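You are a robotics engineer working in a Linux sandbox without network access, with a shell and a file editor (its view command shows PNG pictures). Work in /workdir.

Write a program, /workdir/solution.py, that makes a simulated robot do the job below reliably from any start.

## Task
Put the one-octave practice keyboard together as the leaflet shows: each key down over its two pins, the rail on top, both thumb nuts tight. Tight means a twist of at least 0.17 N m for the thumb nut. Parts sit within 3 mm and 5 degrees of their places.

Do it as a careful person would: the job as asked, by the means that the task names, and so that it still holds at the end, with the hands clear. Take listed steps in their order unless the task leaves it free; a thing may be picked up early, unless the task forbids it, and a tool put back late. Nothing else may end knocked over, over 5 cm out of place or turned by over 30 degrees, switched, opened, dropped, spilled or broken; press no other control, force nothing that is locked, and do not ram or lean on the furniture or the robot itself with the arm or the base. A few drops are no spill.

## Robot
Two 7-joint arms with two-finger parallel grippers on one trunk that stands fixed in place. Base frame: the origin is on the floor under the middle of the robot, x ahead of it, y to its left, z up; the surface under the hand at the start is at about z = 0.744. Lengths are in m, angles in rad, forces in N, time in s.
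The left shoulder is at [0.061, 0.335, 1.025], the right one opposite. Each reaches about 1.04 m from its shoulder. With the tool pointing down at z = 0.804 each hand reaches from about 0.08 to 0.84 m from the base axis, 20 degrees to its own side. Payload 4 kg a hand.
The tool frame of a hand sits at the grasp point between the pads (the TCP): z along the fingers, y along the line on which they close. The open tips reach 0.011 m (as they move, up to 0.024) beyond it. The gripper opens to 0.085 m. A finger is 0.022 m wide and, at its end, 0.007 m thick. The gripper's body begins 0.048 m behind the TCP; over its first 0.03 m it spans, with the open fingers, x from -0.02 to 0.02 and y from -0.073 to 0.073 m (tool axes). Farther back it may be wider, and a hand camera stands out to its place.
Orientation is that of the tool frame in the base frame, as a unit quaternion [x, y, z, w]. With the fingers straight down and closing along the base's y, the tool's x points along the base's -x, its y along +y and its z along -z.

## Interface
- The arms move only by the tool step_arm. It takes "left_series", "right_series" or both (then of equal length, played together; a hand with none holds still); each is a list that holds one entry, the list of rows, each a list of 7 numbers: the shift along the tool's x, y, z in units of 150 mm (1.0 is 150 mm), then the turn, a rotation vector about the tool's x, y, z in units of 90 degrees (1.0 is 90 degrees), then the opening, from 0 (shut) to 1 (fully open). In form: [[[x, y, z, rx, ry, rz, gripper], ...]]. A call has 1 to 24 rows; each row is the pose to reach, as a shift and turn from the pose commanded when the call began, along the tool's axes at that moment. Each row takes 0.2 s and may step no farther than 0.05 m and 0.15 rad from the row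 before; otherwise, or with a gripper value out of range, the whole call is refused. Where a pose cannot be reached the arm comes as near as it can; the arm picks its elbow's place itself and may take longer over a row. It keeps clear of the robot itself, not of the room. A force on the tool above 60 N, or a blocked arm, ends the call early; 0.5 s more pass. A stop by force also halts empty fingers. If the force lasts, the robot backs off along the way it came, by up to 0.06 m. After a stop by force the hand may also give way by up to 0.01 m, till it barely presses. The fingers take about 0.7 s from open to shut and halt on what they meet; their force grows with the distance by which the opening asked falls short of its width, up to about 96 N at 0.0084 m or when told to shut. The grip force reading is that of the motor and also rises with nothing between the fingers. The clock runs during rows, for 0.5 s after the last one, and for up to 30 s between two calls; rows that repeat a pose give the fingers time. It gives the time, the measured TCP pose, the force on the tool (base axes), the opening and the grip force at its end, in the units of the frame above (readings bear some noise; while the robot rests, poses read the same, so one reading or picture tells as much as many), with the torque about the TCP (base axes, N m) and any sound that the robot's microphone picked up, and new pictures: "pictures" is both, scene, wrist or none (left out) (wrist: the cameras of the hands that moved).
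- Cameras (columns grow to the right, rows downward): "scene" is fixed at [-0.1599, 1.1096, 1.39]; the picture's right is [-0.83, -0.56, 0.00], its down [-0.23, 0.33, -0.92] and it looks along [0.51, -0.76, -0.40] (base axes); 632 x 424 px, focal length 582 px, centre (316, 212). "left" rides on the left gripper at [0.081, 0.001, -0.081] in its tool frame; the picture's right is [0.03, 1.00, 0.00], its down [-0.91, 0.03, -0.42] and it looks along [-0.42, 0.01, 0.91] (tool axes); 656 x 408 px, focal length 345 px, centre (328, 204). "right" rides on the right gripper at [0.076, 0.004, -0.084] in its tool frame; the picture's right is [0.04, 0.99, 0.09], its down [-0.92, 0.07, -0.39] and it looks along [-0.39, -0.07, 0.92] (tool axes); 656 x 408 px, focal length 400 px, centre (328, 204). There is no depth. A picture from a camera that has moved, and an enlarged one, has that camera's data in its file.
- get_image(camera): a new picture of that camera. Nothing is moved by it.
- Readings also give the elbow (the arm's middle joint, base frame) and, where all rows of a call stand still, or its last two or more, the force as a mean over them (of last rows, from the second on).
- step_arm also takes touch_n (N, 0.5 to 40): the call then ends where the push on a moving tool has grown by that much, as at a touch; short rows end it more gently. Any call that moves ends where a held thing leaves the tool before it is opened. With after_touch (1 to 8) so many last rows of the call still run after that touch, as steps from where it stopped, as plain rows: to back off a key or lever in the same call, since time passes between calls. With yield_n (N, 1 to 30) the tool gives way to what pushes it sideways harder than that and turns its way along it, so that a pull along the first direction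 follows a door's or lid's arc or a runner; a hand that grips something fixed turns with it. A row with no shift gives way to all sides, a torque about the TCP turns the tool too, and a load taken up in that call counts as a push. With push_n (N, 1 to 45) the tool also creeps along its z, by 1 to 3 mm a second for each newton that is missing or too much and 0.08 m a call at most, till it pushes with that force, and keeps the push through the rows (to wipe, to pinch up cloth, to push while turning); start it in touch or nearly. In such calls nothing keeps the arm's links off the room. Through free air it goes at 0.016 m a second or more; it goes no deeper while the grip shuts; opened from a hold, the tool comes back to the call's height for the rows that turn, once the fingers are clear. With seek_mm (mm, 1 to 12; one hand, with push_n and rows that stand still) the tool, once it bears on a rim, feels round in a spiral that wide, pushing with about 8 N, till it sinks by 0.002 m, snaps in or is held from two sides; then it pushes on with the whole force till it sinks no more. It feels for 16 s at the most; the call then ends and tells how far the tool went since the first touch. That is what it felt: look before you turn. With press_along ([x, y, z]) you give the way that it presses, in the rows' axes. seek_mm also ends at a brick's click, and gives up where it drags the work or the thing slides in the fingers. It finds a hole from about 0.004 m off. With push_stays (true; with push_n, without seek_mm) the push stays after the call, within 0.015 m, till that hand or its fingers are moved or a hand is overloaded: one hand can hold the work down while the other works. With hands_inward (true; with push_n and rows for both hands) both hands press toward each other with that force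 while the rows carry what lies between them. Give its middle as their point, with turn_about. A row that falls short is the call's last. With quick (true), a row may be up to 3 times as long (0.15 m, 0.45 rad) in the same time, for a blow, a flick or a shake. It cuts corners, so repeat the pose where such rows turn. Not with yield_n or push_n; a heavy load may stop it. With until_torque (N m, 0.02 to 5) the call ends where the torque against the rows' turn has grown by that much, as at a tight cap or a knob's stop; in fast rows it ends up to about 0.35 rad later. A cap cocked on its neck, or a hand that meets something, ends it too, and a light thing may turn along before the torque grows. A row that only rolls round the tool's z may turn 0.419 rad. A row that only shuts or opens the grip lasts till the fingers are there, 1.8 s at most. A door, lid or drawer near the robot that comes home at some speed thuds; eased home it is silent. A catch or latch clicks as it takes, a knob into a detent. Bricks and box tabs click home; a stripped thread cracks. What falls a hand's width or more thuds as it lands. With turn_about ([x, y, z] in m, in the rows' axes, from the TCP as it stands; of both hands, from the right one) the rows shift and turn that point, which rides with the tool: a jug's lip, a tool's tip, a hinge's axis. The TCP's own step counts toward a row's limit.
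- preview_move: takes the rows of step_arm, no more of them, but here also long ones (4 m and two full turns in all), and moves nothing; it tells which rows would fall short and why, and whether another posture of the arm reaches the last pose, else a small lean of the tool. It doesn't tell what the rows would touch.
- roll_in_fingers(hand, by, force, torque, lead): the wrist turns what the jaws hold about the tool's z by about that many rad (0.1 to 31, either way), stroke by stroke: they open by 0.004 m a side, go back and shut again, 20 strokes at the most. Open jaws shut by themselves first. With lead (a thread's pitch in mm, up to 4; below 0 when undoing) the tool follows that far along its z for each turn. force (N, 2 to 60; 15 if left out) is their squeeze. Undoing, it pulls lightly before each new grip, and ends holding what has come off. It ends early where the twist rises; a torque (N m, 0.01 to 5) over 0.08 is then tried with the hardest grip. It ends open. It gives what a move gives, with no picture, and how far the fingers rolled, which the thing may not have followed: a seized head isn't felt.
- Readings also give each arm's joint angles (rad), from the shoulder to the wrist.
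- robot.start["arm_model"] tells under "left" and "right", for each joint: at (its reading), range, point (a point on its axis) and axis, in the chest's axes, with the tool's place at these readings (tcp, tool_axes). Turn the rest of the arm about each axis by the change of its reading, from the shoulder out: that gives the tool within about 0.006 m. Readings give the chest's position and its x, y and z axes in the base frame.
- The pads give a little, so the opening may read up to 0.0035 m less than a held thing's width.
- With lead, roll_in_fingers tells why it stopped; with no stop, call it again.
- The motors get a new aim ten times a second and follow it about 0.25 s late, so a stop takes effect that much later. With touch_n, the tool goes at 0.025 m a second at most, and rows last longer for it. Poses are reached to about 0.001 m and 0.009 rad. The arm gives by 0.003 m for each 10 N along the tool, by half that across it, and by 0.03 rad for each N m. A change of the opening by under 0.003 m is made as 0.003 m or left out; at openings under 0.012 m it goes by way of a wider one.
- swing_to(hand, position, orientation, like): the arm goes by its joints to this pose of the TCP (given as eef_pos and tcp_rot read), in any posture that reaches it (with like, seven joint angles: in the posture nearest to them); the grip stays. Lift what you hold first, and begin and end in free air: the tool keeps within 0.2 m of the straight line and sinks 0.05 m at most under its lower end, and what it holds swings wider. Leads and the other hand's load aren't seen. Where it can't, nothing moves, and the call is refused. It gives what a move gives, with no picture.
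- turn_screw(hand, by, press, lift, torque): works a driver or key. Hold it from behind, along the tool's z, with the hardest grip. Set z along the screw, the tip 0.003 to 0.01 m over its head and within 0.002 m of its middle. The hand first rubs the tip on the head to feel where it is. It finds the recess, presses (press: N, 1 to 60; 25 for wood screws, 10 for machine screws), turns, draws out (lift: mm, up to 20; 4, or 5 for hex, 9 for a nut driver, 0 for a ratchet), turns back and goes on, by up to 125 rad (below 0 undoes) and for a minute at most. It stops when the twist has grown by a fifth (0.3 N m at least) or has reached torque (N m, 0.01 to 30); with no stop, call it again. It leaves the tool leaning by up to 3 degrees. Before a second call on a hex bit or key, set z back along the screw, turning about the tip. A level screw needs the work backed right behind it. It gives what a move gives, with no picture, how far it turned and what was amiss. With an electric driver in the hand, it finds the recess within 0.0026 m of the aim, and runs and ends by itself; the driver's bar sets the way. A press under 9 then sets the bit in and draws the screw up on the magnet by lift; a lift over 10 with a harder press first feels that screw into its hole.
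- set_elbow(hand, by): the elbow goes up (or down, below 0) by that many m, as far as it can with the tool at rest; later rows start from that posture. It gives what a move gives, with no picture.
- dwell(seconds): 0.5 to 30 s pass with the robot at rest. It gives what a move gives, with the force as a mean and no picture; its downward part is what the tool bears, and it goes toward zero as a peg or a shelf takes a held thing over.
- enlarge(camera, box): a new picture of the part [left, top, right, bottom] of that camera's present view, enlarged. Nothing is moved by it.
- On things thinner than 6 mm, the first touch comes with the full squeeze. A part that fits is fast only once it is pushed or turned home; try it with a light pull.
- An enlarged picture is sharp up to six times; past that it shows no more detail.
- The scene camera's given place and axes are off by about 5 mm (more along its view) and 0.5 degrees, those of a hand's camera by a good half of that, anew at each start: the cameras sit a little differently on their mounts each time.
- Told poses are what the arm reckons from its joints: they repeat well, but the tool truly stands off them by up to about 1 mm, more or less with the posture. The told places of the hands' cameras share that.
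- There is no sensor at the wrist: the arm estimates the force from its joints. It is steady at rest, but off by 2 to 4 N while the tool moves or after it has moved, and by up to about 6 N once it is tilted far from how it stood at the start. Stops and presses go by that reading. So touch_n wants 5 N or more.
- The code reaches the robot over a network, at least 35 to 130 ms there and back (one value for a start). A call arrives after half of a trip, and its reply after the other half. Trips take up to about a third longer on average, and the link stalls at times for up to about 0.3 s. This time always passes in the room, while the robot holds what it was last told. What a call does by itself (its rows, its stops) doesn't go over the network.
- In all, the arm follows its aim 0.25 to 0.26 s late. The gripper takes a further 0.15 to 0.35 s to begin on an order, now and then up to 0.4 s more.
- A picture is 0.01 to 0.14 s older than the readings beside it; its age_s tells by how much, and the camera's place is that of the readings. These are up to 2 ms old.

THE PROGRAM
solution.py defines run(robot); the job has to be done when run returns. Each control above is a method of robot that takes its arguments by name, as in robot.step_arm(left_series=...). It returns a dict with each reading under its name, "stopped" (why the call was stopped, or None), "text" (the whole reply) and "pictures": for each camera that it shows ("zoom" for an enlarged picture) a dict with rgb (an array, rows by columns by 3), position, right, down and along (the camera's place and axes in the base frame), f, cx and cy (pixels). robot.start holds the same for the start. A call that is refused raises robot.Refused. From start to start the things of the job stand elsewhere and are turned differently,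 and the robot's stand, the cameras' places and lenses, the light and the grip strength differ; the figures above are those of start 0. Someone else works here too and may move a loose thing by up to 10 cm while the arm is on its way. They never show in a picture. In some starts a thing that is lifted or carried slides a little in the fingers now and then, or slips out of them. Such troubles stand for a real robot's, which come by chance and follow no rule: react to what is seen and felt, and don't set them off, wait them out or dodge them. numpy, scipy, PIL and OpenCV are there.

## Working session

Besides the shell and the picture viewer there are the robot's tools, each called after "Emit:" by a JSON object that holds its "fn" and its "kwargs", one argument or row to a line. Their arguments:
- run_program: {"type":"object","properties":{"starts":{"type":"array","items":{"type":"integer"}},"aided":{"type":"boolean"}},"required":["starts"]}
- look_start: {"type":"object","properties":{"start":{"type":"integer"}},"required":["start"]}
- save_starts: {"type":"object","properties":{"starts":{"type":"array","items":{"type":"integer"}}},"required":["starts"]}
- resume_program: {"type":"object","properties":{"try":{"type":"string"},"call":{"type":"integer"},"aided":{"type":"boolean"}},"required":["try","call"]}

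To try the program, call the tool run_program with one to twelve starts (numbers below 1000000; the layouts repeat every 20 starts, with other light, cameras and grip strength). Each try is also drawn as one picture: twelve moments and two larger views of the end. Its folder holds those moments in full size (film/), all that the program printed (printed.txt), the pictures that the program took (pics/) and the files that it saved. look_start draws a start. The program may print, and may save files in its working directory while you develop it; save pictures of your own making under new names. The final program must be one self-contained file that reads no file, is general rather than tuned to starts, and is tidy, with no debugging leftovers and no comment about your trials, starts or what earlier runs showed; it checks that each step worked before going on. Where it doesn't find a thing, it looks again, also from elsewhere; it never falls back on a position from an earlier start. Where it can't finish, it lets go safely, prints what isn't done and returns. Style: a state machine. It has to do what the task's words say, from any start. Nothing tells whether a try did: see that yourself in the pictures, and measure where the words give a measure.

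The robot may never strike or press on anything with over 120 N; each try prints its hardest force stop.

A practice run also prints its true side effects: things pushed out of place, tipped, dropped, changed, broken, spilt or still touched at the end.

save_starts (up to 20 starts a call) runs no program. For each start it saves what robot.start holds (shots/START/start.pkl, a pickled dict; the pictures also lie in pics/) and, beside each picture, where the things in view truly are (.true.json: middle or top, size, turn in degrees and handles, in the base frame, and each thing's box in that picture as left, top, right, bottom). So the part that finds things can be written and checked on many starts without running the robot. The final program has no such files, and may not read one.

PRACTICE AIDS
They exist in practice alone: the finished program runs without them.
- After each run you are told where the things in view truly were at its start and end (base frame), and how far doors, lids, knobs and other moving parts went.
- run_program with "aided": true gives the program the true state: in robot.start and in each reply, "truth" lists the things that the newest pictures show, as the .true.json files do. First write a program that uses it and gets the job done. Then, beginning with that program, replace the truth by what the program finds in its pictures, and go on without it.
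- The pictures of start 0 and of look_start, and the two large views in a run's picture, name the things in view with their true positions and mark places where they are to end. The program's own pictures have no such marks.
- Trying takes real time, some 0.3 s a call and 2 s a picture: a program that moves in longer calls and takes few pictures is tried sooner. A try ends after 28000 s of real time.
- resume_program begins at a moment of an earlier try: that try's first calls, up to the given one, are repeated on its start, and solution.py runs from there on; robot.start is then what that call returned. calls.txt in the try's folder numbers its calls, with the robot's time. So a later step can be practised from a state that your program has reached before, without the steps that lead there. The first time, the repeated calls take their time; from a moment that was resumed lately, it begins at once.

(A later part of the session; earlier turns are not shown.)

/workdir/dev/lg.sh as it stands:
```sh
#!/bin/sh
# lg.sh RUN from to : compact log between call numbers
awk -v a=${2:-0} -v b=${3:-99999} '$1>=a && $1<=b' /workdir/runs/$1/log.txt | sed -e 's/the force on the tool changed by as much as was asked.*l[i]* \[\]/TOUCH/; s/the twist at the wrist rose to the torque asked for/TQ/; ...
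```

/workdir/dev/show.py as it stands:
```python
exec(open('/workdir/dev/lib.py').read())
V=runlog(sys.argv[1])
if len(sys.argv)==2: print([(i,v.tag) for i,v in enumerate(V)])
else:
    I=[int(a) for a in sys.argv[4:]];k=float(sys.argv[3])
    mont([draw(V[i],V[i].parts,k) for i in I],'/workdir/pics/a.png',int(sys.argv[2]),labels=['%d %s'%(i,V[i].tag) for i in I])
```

Emit:
{"fn": "run_program", "kwargs": {
  "starts": [200,201,202,203,205,206,209,212,213,214,215,218]
}}

```text
start 200: the program ran to its end; ended at 1372 s after 526 calls; force stops 0; side effects: none; picture: runs/026_start200/film.png
truly, at the start (base frame, m): keyboard frame middle [0.524, 0.017, 0.779], turned -106.0 degrees; white key middle [0.582, 0.502, 0.756], turned -106.0 degrees; white key middle [0.556, 0.238, 0.771], turned -106.0 degrees; white key middle [0.543, 0.204, 0.771], turned 77.0 degrees; white key middle [0.573, 0.336, 0.771], turned -103.0 degrees; white key middle [0.574, 0.297, 0.771], turned 83.0 degrees; white key middle [0.576, 0.387, 0.771], turned 71.0 degrees; white key middle [0.538, 0.166, 0.771], turned -103.0 degrees; black key middle [0.449, -0.14, 0.766], turned -124.0 degrees; black key middle [0.556, -0.238, 0.769], turned 76.0 degrees; black key middle [0.468, -0.252, 0.772], turned 77.0 degrees; black key middle [0.463, -0.299, 0.772], turned 84.0 degrees; black key middle [0.449, -0.335, 0.772], turned -93.0 degrees; key rail middle [0.417, -0.373, 0.768], turned -13.0 degrees; thumb nut middle [0.582, -0.433, 0.751], turned 125.0 degrees; thumb nut middle [0.436, -0.473, 0.751], turned 134.0 degrees
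truly, at the end (base frame, m): keyboard frame middle [0.525, 0.017, 0.779], turned -106.0 degrees; white key middle [0.548, 0.081, 0.781], turned -106.0 degrees; white key middle [0.542, 0.059, 0.781], turned -106.0 degrees; white key middle [0.535, 0.037, 0.781], turned -106.0 degrees; white key middle [0.529, 0.016, 0.781], turned -106.0 degrees; white key middle [0.522, -0.006, 0.781], turned -106.0 degrees; white key middle [0.517, -0.027, 0.781], turned -106.0 degrees; white key middle [0.511, -0.05, 0.781], turned -106.0 degrees; black key middle [0.548, 0.002, 0.782], turned -106.0 degrees; black key middle [0.534, -0.048, 0.782], turned -106.0 degrees; black key middle [0.541, -0.023, 0.782], turned -106.0 degrees; black key middle [0.565, 0.066, 0.782], turned -106.0 degrees; black key middle [0.56, 0.04, 0.782], turned -106.0 degrees; key rail middle [0.523, 0.017, 0.795], turned 74.0 degrees; thumb nut middle [0.548, 0.105, 0.81], turned 88.0 degrees; thumb nut middle [0.498, -0.07, 0.81], turned 114.0 degrees
key E, TAKE: the part is no longer where it was
key E, TAKE: the part slipped out of the fingers
black key left of E, SEAT: the part slipped out of the fingers
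DONE 15 pics 128 real 3995 cpu 181

start 201: the program ran to its end; ended at 1162 s after 447 calls; force stops 0; side effects: none; picture: runs/026_start201/film.png
truly, at the start (base frame, m): keyboard frame middle [0.529, 0.072, 0.782], turned -86.0 degrees; white key middle [0.486, 0.508, 0.774], turned -84.0 degrees; white key middle [0.504, 0.463, 0.774], turned 92.0 degrees; white key middle [0.495, 0.419, 0.774], turned -84.0 degrees; white key middle [0.531, 0.227, 0.774], turned -85.0 degrees; white key middle [0.502, 0.381, 0.774], turned 94.0 degrees; white key middle [0.508, 0.284, 0.774], turned -84.0 degrees; white key middle [0.515, 0.336, 0.774], turned 90.0 degrees; black key middle [0.578, -0.082, 0.774], turned 71.0 degrees; black key middle [0.547, -0.131, 0.775], turned 86.0 degrees; black key middle [0.547, -0.179, 0.775], turned 93.0 degrees; black key middle [0.549, -0.221, 0.775], turned 93.0 degrees; black key middle [0.552, -0.273, 0.775], turned -88.0 degrees; key rail middle [0.549, -0.328, 0.768], turned 16.0 degrees; thumb nut middle [0.648, -0.365, 0.761], turned 61.0 degrees; thumb nut middle [0.584, -0.401, 0.753], turned 165.0 degrees
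truly, at the end (base frame, m): keyboard frame middle [0.529, 0.072, 0.782], turned -86.0 degrees; white key middle [0.529, 0.142, 0.784], turned -86.0 degrees; white key middle [0.53, 0.119, 0.784], turned -86.0 degrees; white key middle [0.532, 0.095, 0.784], turned -86.0 degrees; white key middle [0.534, 0.073, 0.784], turned -86.0 degrees; white key middle [0.535, 0.05, 0.784], turned -86.0 degrees; white key middle [0.537, 0.027, 0.784], turned -86.0 degrees; white key middle [0.539, 0.004, 0.784], turned -86.0 degrees; black key middle [0.554, 0.106, 0.785], turned -86.0 degrees; black key middle [0.552, 0.134, 0.785], turned -86.0 degrees; black key middle [0.561, 0.014, 0.785], turned -86.0 degrees; black key middle [0.557, 0.066, 0.785], turned -86.0 degrees; black key middle [0.558, 0.04, 0.785], turned -86.0 degrees; key rail middle [0.528, 0.073, 0.798], turned 95.0 degrees; thumb nut middle [0.534, -0.02, 0.814], turned -172.0 degrees; thumb nut middle [0.52, 0.164, 0.814], turned -70.0 degrees
DONE 15 pics 108 real 2093 cpu 75

start 202: the program ran to its end; ended at 1567 s after 547 calls; force stops 0; side effects: none; picture: runs/026_start202/film.png
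truly, at the start (base frame, m): keyboard frame middle [0.521, 0.029, 0.781], turned -88.0 degrees; white key middle [0.554, 0.519, 0.758], turned 99.0 degrees; white key middle [0.433, 0.273, 0.774], turned 94.0 degrees; white key middle [0.477, 0.193, 0.774], turned -85.0 degrees; white key middle [0.467, 0.229, 0.774], turned -92.0 degrees; white key middle [0.466, 0.369, 0.774], turned -86.0 degrees; white key middle [0.466, 0.408, 0.774], turned -89.0 degrees; white key middle [0.467, 0.322, 0.774], turned -92.0 degrees; black key middle [0.464, -0.104, 0.755], turned 97.0 degrees; black key middle [0.503, -0.177, 0.775], turned 97.0 degrees; black key middle [0.519, -0.354, 0.775], turned -75.0 degrees; black key middle [0.509, -0.253, 0.775], turned -85.0 degrees; black key middle [0.517, -0.313, 0.775], turned 100.0 degrees; key rail middle [0.526, -0.208, 0.768], turned 9.0 degrees; thumb nut middle [0.632, -0.385, 0.761], turned 160.0 degrees; black key board middle [0.492, -0.267, 0.753], turned -83.0 degrees
truly, at the end (base frame, m): keyboard frame middle [0.521, 0.029, 0.781], turned -88.0 degrees; white key middle [0.522, 0.097, 0.783], turned -88.0 degrees; white key middle [0.524, 0.074, 0.783], turned -88.0 degrees; white key middle [0.524, 0.051, 0.783], turned -88.0 degrees; white key middle [0.524, 0.029, 0.783], turned -88.0 degrees; white key middle [0.526, 0.006, 0.783], turned -88.0 degrees; white key middle [0.526, -0.016, 0.783], turned -88.0 degrees; white key middle [0.527, -0.04, 0.783], turned -88.0 degrees; black key middle [0.549, -0.031, 0.784], turned -88.0 degrees; black key middle [0.545, 0.088, 0.784], turned -88.0 degrees; black key middle [0.549, -0.004, 0.784], turned -88.0 degrees; black key middle [0.548, 0.021, 0.784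], turned -88.0 degrees; black key middle [0.546, 0.061, 0.784], turned -88.0 degrees; key rail middle [0.519, 0.028, 0.797], turned 92.0 degrees; thumb nut middle [0.522, -0.063, 0.813], turned -158.0 degrees; thumb nut middle [0.516, 0.12, 0.813], turned -6.0 degrees
black key left of B, TAKE: the fingers did not close on the part
DONE 15 pics 148 real 4289 cpu 346

start 203: the program ran to its end; ended at 1177 s after 464 calls; force stops 0; side effects: none; picture: runs/026_start203/film.png
truly, at the start (base frame, m): keyboard frame middle [0.43, 0.097, 0.771], turned -94.0 degrees; white key middle [0.532, 0.56, 0.748], turned -94.0 degrees; white key middle [0.443, 0.44, 0.763], turned -89.0 degrees; white key middle [0.447, 0.241, 0.763], turned 97.0 degrees; white key middle [0.454, 0.289, 0.763], turned -90.0 degrees; white key middle [0.439, 0.482, 0.763], turned 95.0 degrees; white key middle [0.454, 0.376, 0.763], turned 90.0 degrees; white key middle [0.454, 0.332, 0.763], turned 90.0 degrees; black key middle [0.456, -0.087, 0.764], turned 95.0 degrees; black key middle [0.46, -0.129, 0.764], turned 95.0 degrees; black key middle [0.457, -0.257, 0.764], turned -80.0 degrees; black key middle [0.466, -0.212, 0.764], turned 95.0 degrees; black key middle [0.441, -0.312, 0.761], turned 112.0 degrees; key rail middle [0.369, -0.182, 0.759], turned 2.0 degrees; thumb nut middle [0.377, -0.391, 0.743], turned 78.0 degrees; thumb nut middle [0.539, -0.339, 0.75], turned -99.0 degrees
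truly, at the end (base frame, m): keyboard frame middle [0.431, 0.097, 0.771], turned -94.0 degrees; white key middle [0.439, 0.164, 0.773], turned -94.0 degrees; white key middle [0.438, 0.141, 0.773], turned -94.0 degrees; white key middle [0.437, 0.119, 0.773], turned -94.0 degrees; white key middle [0.434, 0.097, 0.773], turned -94.0 degrees; white key middle [0.433, 0.074, 0.773], turned -94.0 degrees; white key middle [0.432, 0.051, 0.773], turned -94.0 degrees; white key middle [0.431, 0.029, 0.773], turned -94.0 degrees; black key middle [0.46, 0.153, 0.774], turned -94.0 degrees; black key middle [0.457, 0.087, 0.774], turned -94.0 degrees; black key middle [0.458, 0.126, 0.774], turned -93.0 degrees; black key middle [0.455, 0.061, 0.774], turned -94.0 degrees; black key middle [0.452, 0.036, 0.774], turned -94.0 degrees; key rail middle [0.428, 0.097, 0.786], turned 86.0 degrees; thumb nut middle [0.435, 0.186, 0.802], turned 10.0 degrees; orange t-shirt middle [0.527, -0.594, 0.771], its own corners (two of the hem, then the upper outer ends) [[0.482, -0.598, 0.739], [0.522, -0.606, 0.737], [0.572, -0.667, 0.737], [0.51, -0.491, 0.737]], the middle of its top edge [0.581, -0.581, 0.742], 20% lying open
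DONE 15 pics 108 real 2034 cpu 90

start 205: the program ran to its end; ended at 1469 s after 529 calls; force stops 0; side effects: none; picture: runs/026_start205/film.png
truly, at the start (base frame, m): keyboard frame middle [0.478, 0.184, 0.771], turned -68.0 degrees; white key middle [0.42, 0.314, 0.758], turned -60.0 degrees; white key middle [0.426, 0.426, 0.763], turned 107.0 degrees; white key middle [0.399, 0.503, 0.763], turned -78.0 degrees; white key middle [0.427, 0.377, 0.763], turned -78.0 degrees; white key middle [0.39, 0.545, 0.763], turned -78.0 degrees; white key middle [0.413, 0.474, 0.763], turned 104.0 degrees; black key middle [0.47, 0.058, 0.742], turned 115.0 degrees; black key middle [0.542, 0.04, 0.764], turned 122.0 degrees; black key middle [0.53, -0.037, 0.764], turned 106.0 degrees; black key middle [0.546, -0.098, 0.764], turned 103.0 degrees; black key middle [0.546, -0.139, 0.764], turned 109.0 degrees; key rail middle [0.563, -0.189, 0.759], turned -152.0 degrees; thumb nut middle [0.677, -0.315, 0.743], turned -63.0 degrees; thumb nut middle [0.609, -0.273, 0.743], turned 131.0 degrees; black key board middle [0.536, -0.102, 0.744], turned -65.0 degrees
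truly, at the end (base frame, m): keyboard frame middle [0.478, 0.184, 0.771], turned -68.0 degrees; white key middle [0.457, 0.247, 0.773], turned -68.0 degrees; white key middle [0.465, 0.227, 0.773], turned -68.0 degrees; white key middle [0.473, 0.206, 0.773], turned -68.0 degrees; white key middle [0.481, 0.186, 0.773], turned -68.0 degrees; white key middle [0.489, 0.165, 0.773], turned -68.0 degrees; white key middle [0.498, 0.145, 0.773], turned -68.0 degrees; white key middle [0.507, 0.125, 0.773], turned -68.0 degrees; black key middle [0.524, 0.14, 0.773], turned -68.0 degrees; black key middle [0.515, 0.164, 0.773], turned -68.0 degrees; black key middle [0.504, 0.187, 0.773], turned -68.0 degrees; black key middle [0.49, 0.223, 0.773], turned -68.0 degrees; black key middle [0.48, 0.246, 0.773], turned -68.0 degrees; key rail middle [0.476, 0.183, 0.786], turned -68.0 degrees; thumb nut middle [0.443, 0.265, 0.801], turned 89.0 degrees; thumb nut middle [0.51, 0.102, 0.801], turned -104.0 degrees
key A, TAKE: the part slipped out of the fingers
DONE 15 pics 127 real 4201 cpu 166

start 206: the program ran to its end; ended at 1456 s after 544 calls; force stops 0; side effects: none; picture: runs/026_start206/film.png
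truly, at the start (base frame, m): keyboard frame middle [0.465, 0.14, 0.771], turned -81.0 degrees; white key middle [0.373, 0.429, 0.763], turned 99.0 degrees; white key middle [0.357, 0.54, 0.763], turned 108.0 degrees; white key middle [0.392, 0.286, 0.763], turned -81.0 degrees; white key middle [0.378, 0.384, 0.763], turned -84.0 degrees; white key middle [0.356, 0.503, 0.763], turned 104.0 degrees; white key middle [0.368, 0.474, 0.763], turned 103.0 degrees; white key middle [0.384, 0.332, 0.763], turned -78.0 degrees; black key middle [0.487, -0.061, 0.764], turned -72.0 degrees; black key middle [0.473, -0.099, 0.764], turned 102.0 degrees; black key middle [0.488, -0.141, 0.764], turned 113.0 degrees; black key middle [0.517, -0.173, 0.764], turned 110.0 degrees; black key middle [0.525, -0.221, 0.764], turned 107.0 degrees; key rail middle [0.528, -0.266, 0.759], turned 18.0 degrees; thumb nut middle [0.693, -0.217, 0.743], turned -64.0 degrees; thumb nut middle [0.568, -0.338, 0.747], turned -162.0 degrees
truly, at the end (base frame, m): keyboard frame middle [0.466, 0.141, 0.771], turned -81.0 degrees; white key middle [0.459, 0.207, 0.773], turned -81.0 degrees; white key middle [0.462, 0.185, 0.773], turned -81.0 degrees; white key middle [0.467, 0.163, 0.773], turned -81.0 degrees; white key middle [0.469, 0.142, 0.773], turned -81.0 degrees; white key middle [0.473, 0.12, 0.773], turned -81.0 degrees; white key middle [0.476, 0.098, 0.773], turned -81.0 degrees; white key middle [0.48, 0.076, 0.773], turned -81.0 degrees; black key middle [0.482, 0.201, 0.774], turned -81.0 degrees; black key middle [0.492, 0.137, 0.774], turned -81.0 degrees; black key middle [0.496, 0.112, 0.774], turned -81.0 degrees; black key middle [0.5, 0.087, 0.774], turned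 -81.0 degrees; black key middle [0.486, 0.175, 0.774], turned -81.0 degrees; key rail middle [0.463, 0.141, 0.786], turned 99.0 degrees; thumb nut middle [0.45, 0.228, 0.801], turned 125.0 degrees; white key board middle [0.371, 0.413, 0.744], turned -81.0 degrees
key D, TAKE: the part slipped out of the fingers
black key left of E, SEAT: the part slipped out of the fingers
left thumb nut, SEAT: the part does not show in the fingers
DONE 15 pics 126 real 2363 cpu 112

start 209: the program ran to its end; ended at 1192 s after 450 calls; force stops 0; side effects: none; picture: runs/026_start209/film.png
truly, at the start (base frame, m): keyboard frame middle [0.586, 0.049, 0.783], turned -74.0 degrees; white key middle [0.586, 0.223, 0.775], turned -67.0 degrees; white key middle [0.507, 0.387, 0.775], turned -67.0 degrees; white key middle [0.527, 0.355, 0.775], turned 114.0 degrees; white key middle [0.563, 0.258, 0.775], turned -75.0 degrees; white key middle [0.559, 0.301, 0.775], turned 102.0 degrees; white key middle [0.498, 0.43, 0.775], turned 108.0 degrees; white key middle [0.487, 0.479, 0.775], turned -72.0 degrees; black key middle [0.635, -0.322, 0.776], turned -85.0 degrees; black key middle [0.638, -0.155, 0.776], turned 102.0 degrees; black key middle [0.621, -0.205, 0.776], turned -91.0 degrees; black key middle [0.661, -0.243, 0.776], turned -84.0 degrees; black key middle [0.661, -0.282, 0.776], turned 94.0 degrees; key rail middle [0.589, -0.132, 0.771], turned -165.0 degrees; thumb nut middle [0.629, -0.477, 0.755], turned 169.0 degrees; thumb nut middle [0.724, -0.36, 0.762], turned -39.0 degrees
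truly, at the end (base frame, m): keyboard frame middle [0.585, 0.049, 0.783], turned -74.0 degrees; white key middle [0.57, 0.116, 0.785], turned -74.0 degrees; white key middle [0.577, 0.094, 0.785], turned -73.0 degrees; white key middle [0.583, 0.072, 0.785], turned -73.0 degrees; white key middle [0.589, 0.051, 0.785], turned -74.0 degrees; white key middle [0.595, 0.029, 0.785], turned -74.0 degrees; white key middle [0.602, 0.007, 0.785], turned -74.0 degrees; white key middle [0.609, -0.014, 0.785], turned -74.0 degrees; black key middle [0.621, 0.025, 0.786], turned -74.0 degrees; black key middle [0.628, 0.0, 0.786], turned -73.0 degrees; black key middle [0.594, 0.114, 0.786], turned -74.0 degrees; black key middle [0.613, 0.049, 0.786], turned -73.0 degrees; black key middle [0.602, 0.088, 0.786], turned -73.0 degrees; key rail middle [0.583, 0.049, 0.798], turned 106.0 degrees; thumb nut middle [0.558, 0.136, 0.814], turned -27.0 degrees; thumb nut middle [0.609, -0.038, 0.814], turned 135.0 degrees
rail, TAKE: the part is no longer where it was
DONE 15 pics 110 real 4000 cpu 71

start 212: the program ran to its end; ended at 1481 s after 543 calls; force stops 0; side effects: none; picture: runs/026_start212/film.png
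truly, at the start (base frame, m): keyboard frame middle [0.511, 0.11, 0.777], turned -73.0 degrees; white key middle [0.385, 0.639, 0.753], turned -15.0 degrees; white key middle [0.428, 0.39, 0.77], turned 97.0 degrees; white key middle [0.515, 0.271, 0.77], turned 94.0 degrees; white key middle [0.436, 0.323, 0.77], turned -82.0 degrees; white key middle [0.425, 0.431, 0.77], turned -81.0 degrees; white key middle [0.437, 0.358, 0.77], turned -83.0 degrees; white key middle [0.405, 0.493, 0.77], turned 111.0 degrees; black key middle [0.554, -0.056, 0.768], turned -108.0 degrees; black key middle [0.65, -0.385, 0.756], turned 97.0 degrees; black key middle [0.572, -0.126, 0.771], turned 100.0 degrees; black key middle [0.583, -0.155, 0.771], turned 101.0 degrees; black key middle [0.596, -0.212, 0.771], turned 103.0 degrees; key rail middle [0.568, -0.258, 0.766], turned -176.0 degrees; thumb nut middle [0.526, -0.33, 0.757], turned -57.0 degrees; thumb nut middle [0.687, -0.332, 0.75], turned -72.0 degrees
truly, at the end (base frame, m): keyboard frame middle [0.511, 0.111, 0.777], turned -73.0 degrees; white key middle [0.495, 0.175, 0.779], turned -73.0 degrees; white key middle [0.501, 0.154, 0.779], turned -73.0 degrees; white key middle [0.508, 0.133, 0.779], turned -73.0 degrees; white key middle [0.514, 0.112, 0.779], turned -73.0 degrees; white key middle [0.52, 0.091, 0.779], turned -73.0 degrees; white key middle [0.527, 0.07, 0.779], turned -73.0 degrees; white key middle [0.534, 0.049, 0.779], turned -73.0 degrees; black key middle [0.527, 0.148, 0.78], turned -73.0 degrees; black key middle [0.551, 0.063, 0.78], turned -73.0 degrees; black key middle [0.518, 0.173, 0.78], turned -73.0 degrees; black key middle [0.537, 0.111, 0.78], turned -73.0 degrees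; black key middle [0.544, 0.087, 0.78], turned -73.0 degrees; key rail middle [0.509, 0.111, 0.792], turned 107.0 degrees; thumb nut middle [0.535, 0.026, 0.808], turned -164.0 degrees; thumb nut middle [0.483, 0.195, 0.808], turned 171.0 degrees
key D, TAKE: the part slipped out of the fingers
black key left of D, TAKE: the part slipped out of the fingers
key B, CHECK: the part does not show in its place
key B, TAKE: the part slipped out of the fingers
DONE 15 pics 131 real 5412 cpu 125

start 213: the program ran to its end; ended at 1550 s after 539 calls; force stops 0; side effects: none; picture: runs/026_start213/film.png
truly, at the start (base frame, m): keyboard frame middle [0.567, 0.093, 0.787], turned -82.0 degrees; white key middle [0.507, 0.584, 0.765], turned 86.0 degrees; white key middle [0.488, 0.457, 0.779], turned 93.0 degrees; white key middle [0.507, 0.351, 0.779], turned 97.0 degrees; white key middle [0.486, 0.501, 0.779], turned 93.0 degrees; white key middle [0.499, 0.303, 0.779], turned 95.0 degrees; white key middle [0.491, 0.408, 0.779], turned 93.0 degrees; white key middle [0.499, 0.268, 0.779], turned -84.0 degrees; black key middle [0.568, -0.041, 0.78], turned 104.0 degrees; black key middle [0.583, -0.11, 0.78], turned 92.0 degrees; black key middle [0.591, -0.267, 0.78], turned 104.0 degrees; black key middle [0.593, -0.193, 0.78], turned 105.0 degrees; black key middle [0.572, -0.238, 0.78], turned 104.0 degrees; key rail middle [0.572, -0.141, 0.775], turned -179.0 degrees; thumb nut middle [0.46, -0.409, 0.757], turned 23.0 degrees; thumb nut middle [0.671, -0.364, 0.757], turned 36.0 degrees
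truly, at the end (base frame, m): keyboard frame middle [0.567, 0.094, 0.787], turned -82.0 degrees; white key middle [0.561, 0.164, 0.789], turned -82.0 degrees; white key middle [0.564, 0.14, 0.789], turned -82.0 degrees; white key middle [0.568, 0.117, 0.789], turned -82.0 degrees; white key middle [0.572, 0.095, 0.789], turned -82.0 degrees; white key middle [0.575, 0.072, 0.789], turned -82.0 degrees; white key middle [0.578, 0.048, 0.789], turned -82.0 degrees; white key middle [0.582, 0.026, 0.789], turned -82.0 degrees; black key middle [0.59, 0.13, 0.79], turned -82.0 degrees; black key middle [0.585, 0.158, 0.79], turned -82.0 degrees; black key middle [0.603, 0.037, 0.79], turned -82.0 degrees; black key middle [0.595, 0.09, 0.79], turned -82.0 degrees; black key middle [0.599, 0.063, 0.79], turned -82.0 degrees; key rail middle [0.565, 0.093, 0.802], turned 98.0 degrees; thumb nut middle [0.578, 0.001, 0.819], turned -23.0 degrees; thumb nut middle [0.551, 0.186, 0.819], turned 8.0 degrees
rail, TAKE: the part slipped out of the fingers
rail, TAKE: the part is no longer where it was
DONE 15 pics 130 real 2494 cpu 165

start 214: the program ran to its end; ended at 1347 s after 507 calls; force stops 0; side effects: none; picture: runs/026_start214/film.png
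truly, at the start (base frame, m): keyboard frame middle [0.54, 0.053, 0.774], turned -82.0 degrees; white key middle [0.434, 0.536, 0.753], turned 91.0 degrees; white key middle [0.45, 0.463, 0.767], turned -84.0 degrees; white key middle [0.5, 0.213, 0.764], turned 88.0 degrees; white key middle [0.486, 0.405, 0.767], turned 98.0 degrees; white key middle [0.488, 0.319, 0.767], turned 95.0 degrees; white key middle [0.482, 0.36, 0.767], turned -82.0 degrees; white key middle [0.501, 0.28, 0.767], turned 93.0 degrees; black key middle [0.597, -0.079, 0.768], turned 106.0 degrees; black key middle [0.622, -0.118, 0.768], turned 104.0 degrees; black key middle [0.598, -0.167, 0.768], turned -74.0 degrees; black key middle [0.621, -0.203, 0.768], turned 112.0 degrees; black key middle [0.628, -0.3, 0.768], turned -81.0 degrees; key rail middle [0.617, -0.267, 0.763], turned -172.0 degrees; thumb nut middle [0.884, -0.324, 0.746], turned -77.0 degrees; thumb nut middle [0.678, -0.34, 0.754], turned 77.0 degrees
truly, at the end (base frame, m): keyboard frame middle [0.54, 0.053, 0.774], turned -82.0 degrees; white key middle [0.534, 0.121, 0.776], turned -81.0 degrees; white key middle [0.537, 0.099, 0.776], turned -82.0 degrees; white key middle [0.54, 0.076, 0.776], turned -82.0 degrees; white key middle [0.543, 0.054, 0.776], turned -82.0 degrees; white key middle [0.547, 0.032, 0.776], turned -82.0 degrees; white key middle [0.551, 0.009, 0.776], turned -82.0 degrees; white key middle [0.554, -0.014, 0.776], turned -81.0 degrees; black key middle [0.557, 0.115, 0.777], turned -81.0 degrees; black key middle [0.561, 0.088, 0.777], turned -82.0 degrees; black key middle [0.572, 0.023, 0.777], turned -82.0 degrees; black key middle [0.575, -0.002, 0.777], turned -82.0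 degrees; black key middle [0.567, 0.049, 0.777], turned -82.0 degrees; key rail middle [0.538, 0.053, 0.79], turned 99.0 degrees; thumb nut middle [0.525, 0.143, 0.806], turned 16.0 degrees; thumb nut middle [0.552, -0.037, 0.806], turned 155.0 degrees
DONE 15 pics 129 real 4055 cpu 138

start 215: the program ran to its end; ended at 1229 s after 470 calls; force stops 0; side effects: none; picture: runs/026_start215/film.png
truly, at the start (base frame, m): keyboard frame middle [0.621, 0.076, 0.767], turned -105.0 degrees; white key middle [0.674, 0.421, 0.759], turned 78.0 degrees; white key middle [0.627, 0.229, 0.759], turned 78.0 degrees; white key middle [0.619, 0.274, 0.759], turned 81.0 degrees; white key middle [0.674, 0.453, 0.759], turned -100.0 degrees; white key middle [0.689, 0.508, 0.759], turned 81.0 degrees; white key middle [0.644, 0.372, 0.759], turned 80.0 degrees; white key middle [0.649, 0.326, 0.759], turned 75.0 degrees; black key middle [0.604, -0.131, 0.76], turned 69.0 degrees; black key middle [0.508, -0.318, 0.76], turned 70.0 degrees; black key middle [0.572, -0.212, 0.76], turned 69.0 degrees; black key middle [0.568, -0.251, 0.76], turned 65.0 degrees; black key middle [0.526, -0.282, 0.76], turned 69.0 degrees; key rail middle [0.593, -0.157, 0.755], turned 157.0 degrees; thumb nut middle [0.715, -0.092, 0.738], turned -98.0 degrees; thumb nut middle [0.519, -0.39, 0.746], turned -72.0 degrees
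truly, at the end (base frame, m): keyboard frame middle [0.621, 0.077, 0.767], turned -104.0 degrees; white key middle [0.642, 0.144, 0.769], turned -104.0 degrees; white key middle [0.637, 0.121, 0.769], turned -104.0 degrees; white key middle [0.631, 0.099, 0.769], turned -104.0 degrees; white key middle [0.625, 0.076, 0.769], turned -104.0 degrees; white key middle [0.619, 0.054, 0.769], turned -104.0 degrees; white key middle [0.613, 0.031, 0.769], turned -104.0 degrees; white key middle [0.608, 0.008, 0.769], turned -104.0 degrees; black key middle [0.631, 0.01, 0.77], turned -104.0 degrees; black key middle [0.645, 0.062, 0.77], turned -104.0 degrees; black key middle [0.662, 0.129, 0.77], turned -104.0 degrees; black key middle [0.656, 0.102, 0.77], turned -104.0 degrees; black key middle [0.638, 0.037, 0.77], turned -105.0 degrees; key rail middle [0.619, 0.078, 0.783], turned -104.0 degrees; thumb nut middle [0.642, 0.168, 0.799], turned 99.0 degrees; orange t-shirt middle [0.55, -0.607, 0.765], its own corners (two of the hem, then the upper outer ends) [[0.504, -0.603, 0.733], [0.543, -0.618, 0.731], [0.581, -0.687, 0.731], [0.551, -0.503, 0.731]], the middle of its top edge [0.605, -0.604, 0.737], 20% lying open
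DONE 15 pics 109 real 3018 cpu 93

start 218: the program ran to its end; ended at 1242 s after 486 calls; force stops 0; side effects: none; picture: runs/026_start218/film.png
truly, at the start (base frame, m): keyboard frame middle [0.499, 0.047, 0.777], turned -100.0 degrees; white key middle [0.554, 0.516, 0.762], turned -77.0 degrees; white key middle [0.505, 0.398, 0.769], turned -102.0 degrees; white key middle [0.472, 0.212, 0.769], turned 75.0 degrees; white key middle [0.505, 0.453, 0.769], turned -98.0 degrees; white key middle [0.462, 0.267, 0.769], turned 78.0 degrees; white key middle [0.498, 0.356, 0.769], turned 80.0 degrees; white key middle [0.47, 0.314, 0.769], turned -98.0 degrees; black key middle [0.446, -0.145, 0.77], turned 81.0 degrees; black key middle [0.513, -0.09, 0.755], turned 84.0 degrees; black key middle [0.412, -0.338, 0.77], turned -94.0 degrees; black key middle [0.438, -0.249, 0.77], turned 92.0 degrees; black key middle [0.449, -0.31, 0.77], turned 87.0 degrees; key rail middle [0.438, -0.213, 0.765], turned 5.0 degrees; thumb nut middle [0.378, -0.384, 0.756], turned -25.0 degrees; thumb nut middle [0.452, -0.425, 0.756], turned 19.0 degrees
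truly, at the end (base frame, m): keyboard frame middle [0.499, 0.048, 0.777], turned -100.0 degrees; white key middle [0.515, 0.116, 0.779], turned -100.0 degrees; white key middle [0.51, 0.093, 0.779], turned -100.0 degrees; white key middle [0.506, 0.069, 0.779], turned -100.0 degrees; white key middle [0.502, 0.047, 0.779], turned -100.0 degrees; white key middle [0.498, 0.025, 0.779], turned -100.0 degrees; white key middle [0.494, 0.001, 0.779], turned -100.0 degrees; white key middle [0.49, -0.022, 0.779], turned -100.0 degrees; black key middle [0.519, 0.008, 0.78], turned -100.0 degrees; black key middle [0.514, -0.018, 0.78], turned -100.0 degrees; black key middle [0.524, 0.035, 0.78], turned -101.0 degrees; black key middle [0.536, 0.102, 0.78], turned -100.0 degrees; black key middle [0.532, 0.075, 0.78], turned -100.0 degrees; key rail middle [0.496, 0.047, 0.793], turned 80.0 degrees; thumb nut middle [0.513, 0.14, 0.809], turned 137.0 degrees; thumb nut middle [0.48, -0.044, 0.809], turned -180.0 degrees
left thumb nut, TAKE: the part is no longer where it was
left thumb nut, TIGHTEN: the nut is not tight on the rail
DONE 15 pics 118 real 3804 cpu 74
```

```bash
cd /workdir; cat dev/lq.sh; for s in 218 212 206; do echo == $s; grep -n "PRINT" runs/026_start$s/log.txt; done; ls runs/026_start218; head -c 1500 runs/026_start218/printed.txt
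```

```text
#!/bin/sh
/workdir/dev/lg.sh $1 $2 $3 ${4:-190} | grep -vE "frame pic|SETBACK|RECOVER|SURVEY|CHOOSE [kbrl]|TAKE [kbrl]|seated pic.* 0\.[0-4][0-9] col|head pan" | cut -d' ' -f2,4-
== 218
249: 412  936.4 PRINT left thumb nut, TAKE: the part is no longer where it was
279: 459 1146.0 PRINT left thumb nut, TIGHTEN: the nut is not tight on the rail
298: 486 1242.1 PRINT DONE 15 pics 118 real 3804 cpu 74
== 212
38:  95  270.9 PRINT key D, TAKE: the part slipped out of the fingers
66: 143  358.7 PRINT black key left of D, TAKE: the part slipped out of the fingers
227: 389  768.2 PRINT key B, CHECK: the part does not show in its place
241: 404  794.7 PRINT key B, TAKE: the part slipped out of the fingers
339: 543 1480.8 PRINT DONE 15 pics 131 real 5412 cpu 125
== 206
33:  76  221.6 PRINT key D, TAKE: the part slipped out of the fingers
96: 174  401.5 PRINT black key left of E, SEAT: the part slipped out of the fingers
287: 484 1129.9 PRINT left thumb nut, SEAT: the part does not show in the fingers
326: 544 1456.3 PRINT DONE 15 pics 126 real 2363 cpu 112
calls.txt
film
film.png
log.txt
out.pkl
pics
printed.txt
solution.py
left thumb nut, TAKE: the part is no longer where it was
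left thumb nut, TIGHTEN: the nut is not tight on the rail
DONE 15 pics 118 real 3804 cpu 74
```

```bash
cd /workdir && sed -n 262,298p runs/026_start218/log.txt | cut -c1-260; echo; sed -n 214,262p runs/026_start212/log.txt | cut -c1-200
```

```text
 435  971.9     frame pic 108 True [ 0.41 -0.1   0.45  1.29 -1.62 -4.41] 0.87
 438  975.0     grip pic 109 [ 0.03  0.04  0.08  1.68  1.49 -0.  ] 0.80
 438  975.0     frame pic 109 True [0.1  0.14 0.27 0.43 0.72 0.56] 0.82
 440  977.1     lower True [-0.09 -0.1   0.34 -2.77  0.5  -6.16] [1.6, -0.3, -0.3]
 442  980.8 CHECK left thumb nut
 443  981.5     frame pic 110 True [-0.11 -0.19 -0.15 -0.12 -0.44 -2.3 ] 0.88
 443  981.5     seated pic 110 nut [0.03 0.13 0.17] [-0.03  0.13  0.17] 0.83 col 1.00
 443  981.5 HOLD_FRAME left thumb nut
 446  986.8     step_arm stopped in row 6 (right hand): the force on the tool changed by as much as was asked; the commanded pose now l [] [[0.5633, -0.0637, 0.808]]
 447  988.6 TIGHTEN left thumb nut
 449  994.7     frame pic 111 True [-0.51 -0.11  0.5  -0.33  1.47  1.5 ] 0.89
 449  994.7     seated pic 111 nut [0.13 0.1  0.37] [ 0.13  0.1  -0.37] 0.86 col 1.00
 452 1059.3     roll_in_fingers  ['fingers rolled: 13.998', 'strokes: 6'] [[0.5118, 0.1399, 0.8392]]
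 453 1138.7     roll_in_fingers the grip shut on nothing ['fingers rolled: 13.334', 'strokes: 6'] [[0.5111, 0.1402, 0.8412]]
 456 1142.8     frame pic 112 True [ 0.15 -1.01 -0.79 -0.61  2.33  1.53] 0.91
 456 1142.8     seated pic 112 nut [0.28 0.28 1.23] [0.28 0.28 1.22] 0.88 col 1.00
 457 1144.5     SHORT right [ 0.56 -0.06  0.86] [-0.3  -0.2  -7.55 -3.89  0.7  -2.03] [0.33, 0.695, 0.016, 1.578, -0.478, 0.75, -0.161]
 459 1146.0 PRINT left thumb nut, TIGHTEN: the nut is not tight on the rail
 459 1146.0 SETBACK
 459 1146.0 RECOVER left thumb nut
 459 1146.0 SURVEY left thumb nut
 466 1162.1     frame pic 115 True [-0.14  0.94  0.65  2.86  0.06 -1.35] 0.79
 466 1162.1     seated pic 115 nut [0.09 0.42 4.08] [ 0.09  0.42 -4.08] 0.74 col 1.00
 466 1162.1     scan pic 115 [0.51 0.14 0.81] new gone hints
 466 1162.1 CHOOSE left thumb nut [ 0.07  0.04 -0.13  0.9  -0.03] [-0.35  0.35  0.26  1.47  0.59]
 466 1162.1 HOLD_FRAME left thumb nut
 470 1172.6     step_arm stopped in row 6 (right hand): the force on the tool changed by as much as was asked; the commanded pose now l [] [[0.5627, -0.0636, 0.8082]]
 471 1174.4 TIGHTEN left thumb nut
 473 1179.1     frame pic 116 True [ 0.38  0.19 -0.22 -2.2  -2.16  1.51] 0.91
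 473 1179.1     seated pic 116 nut [0.1  0.14 5.08] [ 0.1   0.14 -5.07] 0.85 col 1.00
 476 1213.4     roll_in_fingers the twist at the wrist rose to the torque asked for ['fingers rolled: 6.318', 'strokes: 4'] [[0.5117, 0.1395, 0.8334]]
 477 1224.8     roll_in_fingers the twist at the wrist rose to the torque asked for ['fingers rolled: 0.017', 'strokes: 2'] [[0.5123, 0.1399, 0.8335]]
 480 1228.6     frame pic 117 True [ 0.28 -0.93 -1.39 -0.83  0.09 -0.09] 0.64
 480 1228.6     seated pic 117 nut [0.17 0.23 0.79] [-0.17 -0.23  0.79] 0.86 col 1.00
 481 1230.1     SHORT right [ 0.56 -0.06  0.86] [-0.2  -0.1  -7.22 -2.14  2.16  0.49] [0.316, 0.696, -0.003, 1.574, -0.457, 0.752, -0.176]
 483 1231.7 WITHDRAW left thumb nut
 486 1242.1 PRINT DONE 15 pics 118 real 3804 cpu 74

 378  747.0 CHECK key B
 379  747.8     frame pic 94 True [ 0.13  0.29 -0.01 -0.5  -0.66  1.16] 0.88
 379  747.8     seated pic 94 B [0.52 0.17 8.47] [-0.47 -0.15  5.35] 0.76 col 1.00
 379  747.8 PRESS key B
 381  753.6     step_arm stopped in row 14 (left hand): the force on the tool changed by as much as was asked; the commanded pose now l [] [[0.5842, 0.0606, 0.8092]]
 383  757.3 CHECK key B
 384  758.2     frame pic 95 True [-0.15 -0.03  0.06 -0.03 -0.13 -0.07] 0.84
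 384  758.2     seated pic 95 B [ 0.92  0.21 10.11] [-0.81 -0.2   5.47] 0.80 col 1.00
 384  758.2 PRESS key B
 386  763.9     step_arm stopped in row 14 (left hand): the force on the tool changed by as much as was asked; the commanded pose now l [] [[0.5837, 0.061, 0.8095]]
 388  767.4 CHECK key B
 389  768.2     frame pic 96 True [-0.09 -0.02 -0.21  0.34  0.14 -0.81] 0.79
 389  768.2     seated pic 96 B [ 0.7   0.38 10.46] [-0.59 -0.33  5.8 ] 0.78 col 1.00
 389  768.2 PRINT key B, CHECK: the part does not show in its place
 389  768.2 SETBACK
 389  768.2 RECOVER key B
 389  768.2 SURVEY key B
 395  777.7     frame pic 99 True [ 0.23 -0.42  0.37 -0.2   1.46  0.22] 0.71
 395  777.7     seated pic 99 B [0.79 0.17 9.7 ] [-0.7   0.14  5.66] 0.83 col 1.00
 395  777.7     scan pic 99 [0.58 0.06 0.81] new gone hints
 395  777.7 CHOOSE key B [ 0.31  0.29 -0.28  1.07 -1.01] [-0.41  0.34  0.17  1.48  0.57]
 395  777.7     plan B(550 50 772 h17 t3 q0.86) left cost 3.07 x -128 rot [0. 0. 0.] slant 0.00 open 31.9  
 395  777.7 TAKE key B
 400  787.7     refine [ 0.5   0.23  0.62 -1.21 -6.73  2.11] 0.77
 400  787.7     close pic 101 B(550 50 773 h17 t2 q0.00) sup 0.74 col 1.00
 403  793.2     squeeze pic 101 20.9 0.0207 39.3 [-0.3, -1.3, 1.2]
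 404  794.7     step_arm stopped in row 5 (left hand): the held thing left the tool; the commanded pose is now the measured one [] [[0.4273, 0.0171, 0.8721]]
 404  794.7 PRINT key B, TAKE: the part slipped out of the fingers
 404  794.7 SETBACK
 404  794.7 RECOVER key B
 404  794.7 SURVEY key B
 411  811.7     frame pic 104 True [ 0.02 -0.79  0.48  0.15  0.66 -0.03] 0.80
 411  811.7     seated pic 104 B [0.32 0.58 0.64] [0.32 0.47 0.46] 0.79 col 1.00
 411  811.7     scan pic 104 [0.43 0.02 0.87] new gone hints
 411  811.7 CHOOSE key B [-0.68  0.36 -0.24  1.47  0.44] [ 0.28 -0.01 -0.46  0.93 -0.52]
 411  811.7 CHOOSE black key left of B [-0.68  0.36 -0.24  1.47  0.44] [ 0.28 -0.01 -0.46  0.93 -0.52]
 411  811.7     plan black(655 -385 741 h-173 t1 q0.92) right cost 0.00 x 35 rot [0. 0. 0.] slant 0.00 open 22.7  
 411  811.7 TAKE black key left of B
 417  825.2     refine [-0.04  1.38  1.06  3.63 -3.22  3.45] 0.89
 417  825.2     close pic 106 black(655 -384 742 h-173 t0 q0.00) sup 0.87 col 1.00
 420  830.6     squeeze pic 106 11.7 0.0116 36.0 [0.5, -1.7, 1.2]
 422  833.5 SEAT black key left of B [-0.68  0.36 -0.24  1.47  0.44] [ 0.03  0.76  0.24  1.06 -2.79]
 427  843.3     grip pic 107 [ 0.93 -0.01 -0.74  3.51 20.42 -0.75] 0.90
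 427  843.3     frame pic 107 True [-0.38  0.04 -0.24  0.69 -1.89  1.14] 0.77
 430  847.1     grip pic 108 [ 1.01  0.03 -0.56  4.14 18.35 -1.07] 0.86
 430  847.1     frame pic 108 True [-0.13 -0.05 -0.15  0.33  0.34  0.06] 0.81
 433  850.3     grip pic 109 [ 1.03 -0.   -0.56  6.28 18.32 -2.49] 0.87
 434  851.6     lower True [-0.3   0.12  8.61 -5.27 -3.04  6.55] [0.5, -0.7, 2.7]
 436  855.3 CHECK black key left of B
```

```bash
cd /workdir && sed -n 274,312p runs/026_start206/log.txt | cut -c1-220
```

```text
 459 1053.8     roll_in_fingers  ['fingers rolled: 12.566', 'strokes: 5'] [[0.477, 0.053, 0.8249]]
 460 1077.5     roll_in_fingers the twist at the wrist rose to the torque asked for ['fingers rolled: 1.239', 'strokes: 3'] [[0.4764, 0.0528, 0.8255]]
 461 1089.1     roll_in_fingers the twist at the wrist rose to the torque asked for ['fingers rolled: 0.017', 'strokes: 2'] [[0.4762, 0.0529, 0.826]]
 464 1092.7     frame pic 112 True [ 0.33 -0.12  0.26  0.38  1.24  0.13] 0.80
 464 1092.7     seated pic 112 nut [0.3  0.31 0.53] [ 0.3  -0.31  0.51] 0.85 col 1.00
 465 1094.2     SHORT left [0.53 0.24 0.86] [-1.4   0.1  -8.77  5.71  2.76  1.7 ] [-0.089, 0.607, -0.066, 1.789, -0.457, 0.757, 0.22]
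 467 1095.8 CHOOSE left thumb nut [-0.09  0.59 -0.07  0.78  0.22] [ 0.89  0.77  0.26  1.08 -1.49]
 467 1095.8     plan nut(566 -333 746 h18 t88 q0.77) right cost 2.41 x 0 rot [-0.75  1.57  0.  ] slant 0.00 open 33.7  
 467 1095.8 TAKE left thumb nut
 474 1112.0     refine [ 0.25  1.41 -1.91  0.1   0.03 -9.48] 0.68
 474 1112.0     close pic 114 nut(566 -332 744 h18 t88 q0.00) sup 0.70 col 0.87
 477 1117.5     squeeze pic 114 22.7 0.0215 35.9 [0.3, -1.3, 2.9]
 479 1120.2 SEAT left thumb nut [-0.42  0.35  0.15  1.47  0.57] [-0.77  1.27 -1.06  1.48  1.86]
 484 1129.9 PRINT left thumb nut, SEAT: the part does not show in the fingers
 484 1129.9 SETBACK
 484 1129.9 RECOVER left thumb nut
 484 1129.9 SET_DOWN left thumb nut [-0.42  0.35  0.15  1.47  0.57] [ 0.57  0.96 -0.89  0.88  1.28]
 488 1142.9     step_arm stopped in row 20 (right hand): the force on the tool changed by as much as was asked; the commanded pose now  [] [[0.5408, -0.3179, 0.7679]]
 490 1146.1 SETBACK
 490 1146.1 RECOVER left thumb nut
 491 1147.3 SURVEY left thumb nut
 500 1162.3     scan pic 118 [ 0.54 -0.32  0.77] new gone hints
 500 1162.3 CHOOSE left thumb nut [-0.42  0.35  0.15  1.47  0.57] [-0.56  0.15 -0.44  0.89  0.3 ]
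 500 1162.3     plan nut(533 -296 754 h19 t90 q0.83) right cost 2.59 x 0 rot [-0.75  1.57  0.  ] slant 0.00 open 33.7  
 500 1162.3 TAKE left thumb nut
 505 1173.5     refine [-0.08  0.57 -0.1   0.03  0.01 -8.51] 0.68
 505 1173.5     close pic 120 nut(533 -296 754 h18 t90 q0.00) sup 0.78 col 0.95
 508 1178.6     squeeze pic 120 22.7 0.0215 35.7 [-2.1, -0.4, -1.1]
 510 1181.2 SEAT left thumb nut [-0.42  0.35  0.15  1.47  0.57] [-0.78  1.19 -0.94  1.34  1.93]
 514 1190.7     grip pic 121 [-0.14  0.38 -0.09 -0.97  0.1  -0.07] 0.67
 514 1190.7     frame pic 121 True [ 0.13  0.32 -0.38 -0.46 -0.65 -0.13] 0.71
 517 1193.9     grip pic 122 [-0.15  0.38 -0.1  -0.84 -0.21 -0.07] 0.67
 517 1193.9     frame pic 122 True [ 0.01  0.23 -0.24  0.44  0.82  0.17] 0.64
 519 1196.3     step_arm stopped in row 3 (right hand): the force on the tool changed by as much as was asked; the commanded pose now l [] [[0.4393, 0.2184, 0.8239]]
 519 1196.3     lower True [-0.29  0.38  2.11  3.24  2.64  5.77] [-1.8, 0.7, -3.0]
 521 1200.2 CHECK left thumb nut
 522 1201.0     frame pic 123 True [-0.02 -0.32  0.31  0.1   0.06 -0.92] 0.71
 522 1201.0     seated pic 123 nut [0.26 0.24 1.92] [-0.26  0.24  1.9 ] 0.80 col 1.00
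 522 1201.0 HOLD_FRAME left thumb nut
```

```bash
cd /workdir && sed -n 196,215p runs/026_start212/log.txt | cut -c1-200; python dev/show.py 026_start212 2 1.0 93 94 97 98 99 101
```

```text
 349  695.8     grip pic 87 [ 0.61 -0.21 -0.82 13.84  8.21 -2.15] 0.88
 350  697.1     lower True [ -0.19   0.14   8.84 -15.23   0.6   -2.64] [0.0, -0.2, 1.6]
 352  700.6 CHECK black key left of A
 353  701.4     frame pic 88 True [-0.09 -0.19 -0.03 -0.56 -0.4  -1.23] 0.83
 353  701.4     seated pic 88 black [0.55 0.64 1.26] [-0.55 -0.17  0.7 ] 0.77 col 1.00
 353  701.4 CHOOSE key B [-0.98  0.46 -0.76  1.52  0.26] [ 0.67  1.04 -0.04  1.38 -0.41]
 353  701.4     plan B(388 492 758 h-159 t1 q0.89) left cost 0.00 x 35 rot [0. 0. 0.] slant 0.00 open 22.7  
 353  701.4 TAKE key B
 360  718.3     refine [-0.21  0.45 -0.43 -1.7   2.57  0.31] 0.82
 360  718.3     close pic 90 B(388 493 757 h-159 t1 q0.00) sup 0.89 col 1.00
 363  724.0     squeeze pic 90 11.7 0.0116 35.4 [0.6, -0.5, 0.2]
 365  726.6 SEAT key B [-1.32  0.79 -1.36  1.08  2.24] [-0.41  0.34  0.17  1.48  0.57]
 369  735.3     grip pic 91 [ -0.18   0.32  -0.15 -18.72   1.99   3.11] 0.90
 369  735.3     frame pic 91 True [ 0.34  0.77 -0.26 -0.28  1.07 -2.69] 0.76
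 372  739.1     grip pic 92 [ -0.2    0.27  -0.23 -14.71   3.11   1.82] 0.93
 372  739.1     frame pic 92 True [-0.11  0.23  0.06 -0.24 -0.5   1.27] 0.85
 375  742.4     grip pic 93 [ -0.18   0.21  -0.23 -11.81   4.06   1.28] 0.91
 376  743.5     lower True [-0.23  0.1  10.44  2.76  0.72 -5.78] [0.3, -1.0, -0.6]
 378  747.0 CHECK key B
 379  747.8     frame pic 94 True [ 0.13  0.29 -0.01 -0.5  -0.66  1.16] 0.88
```

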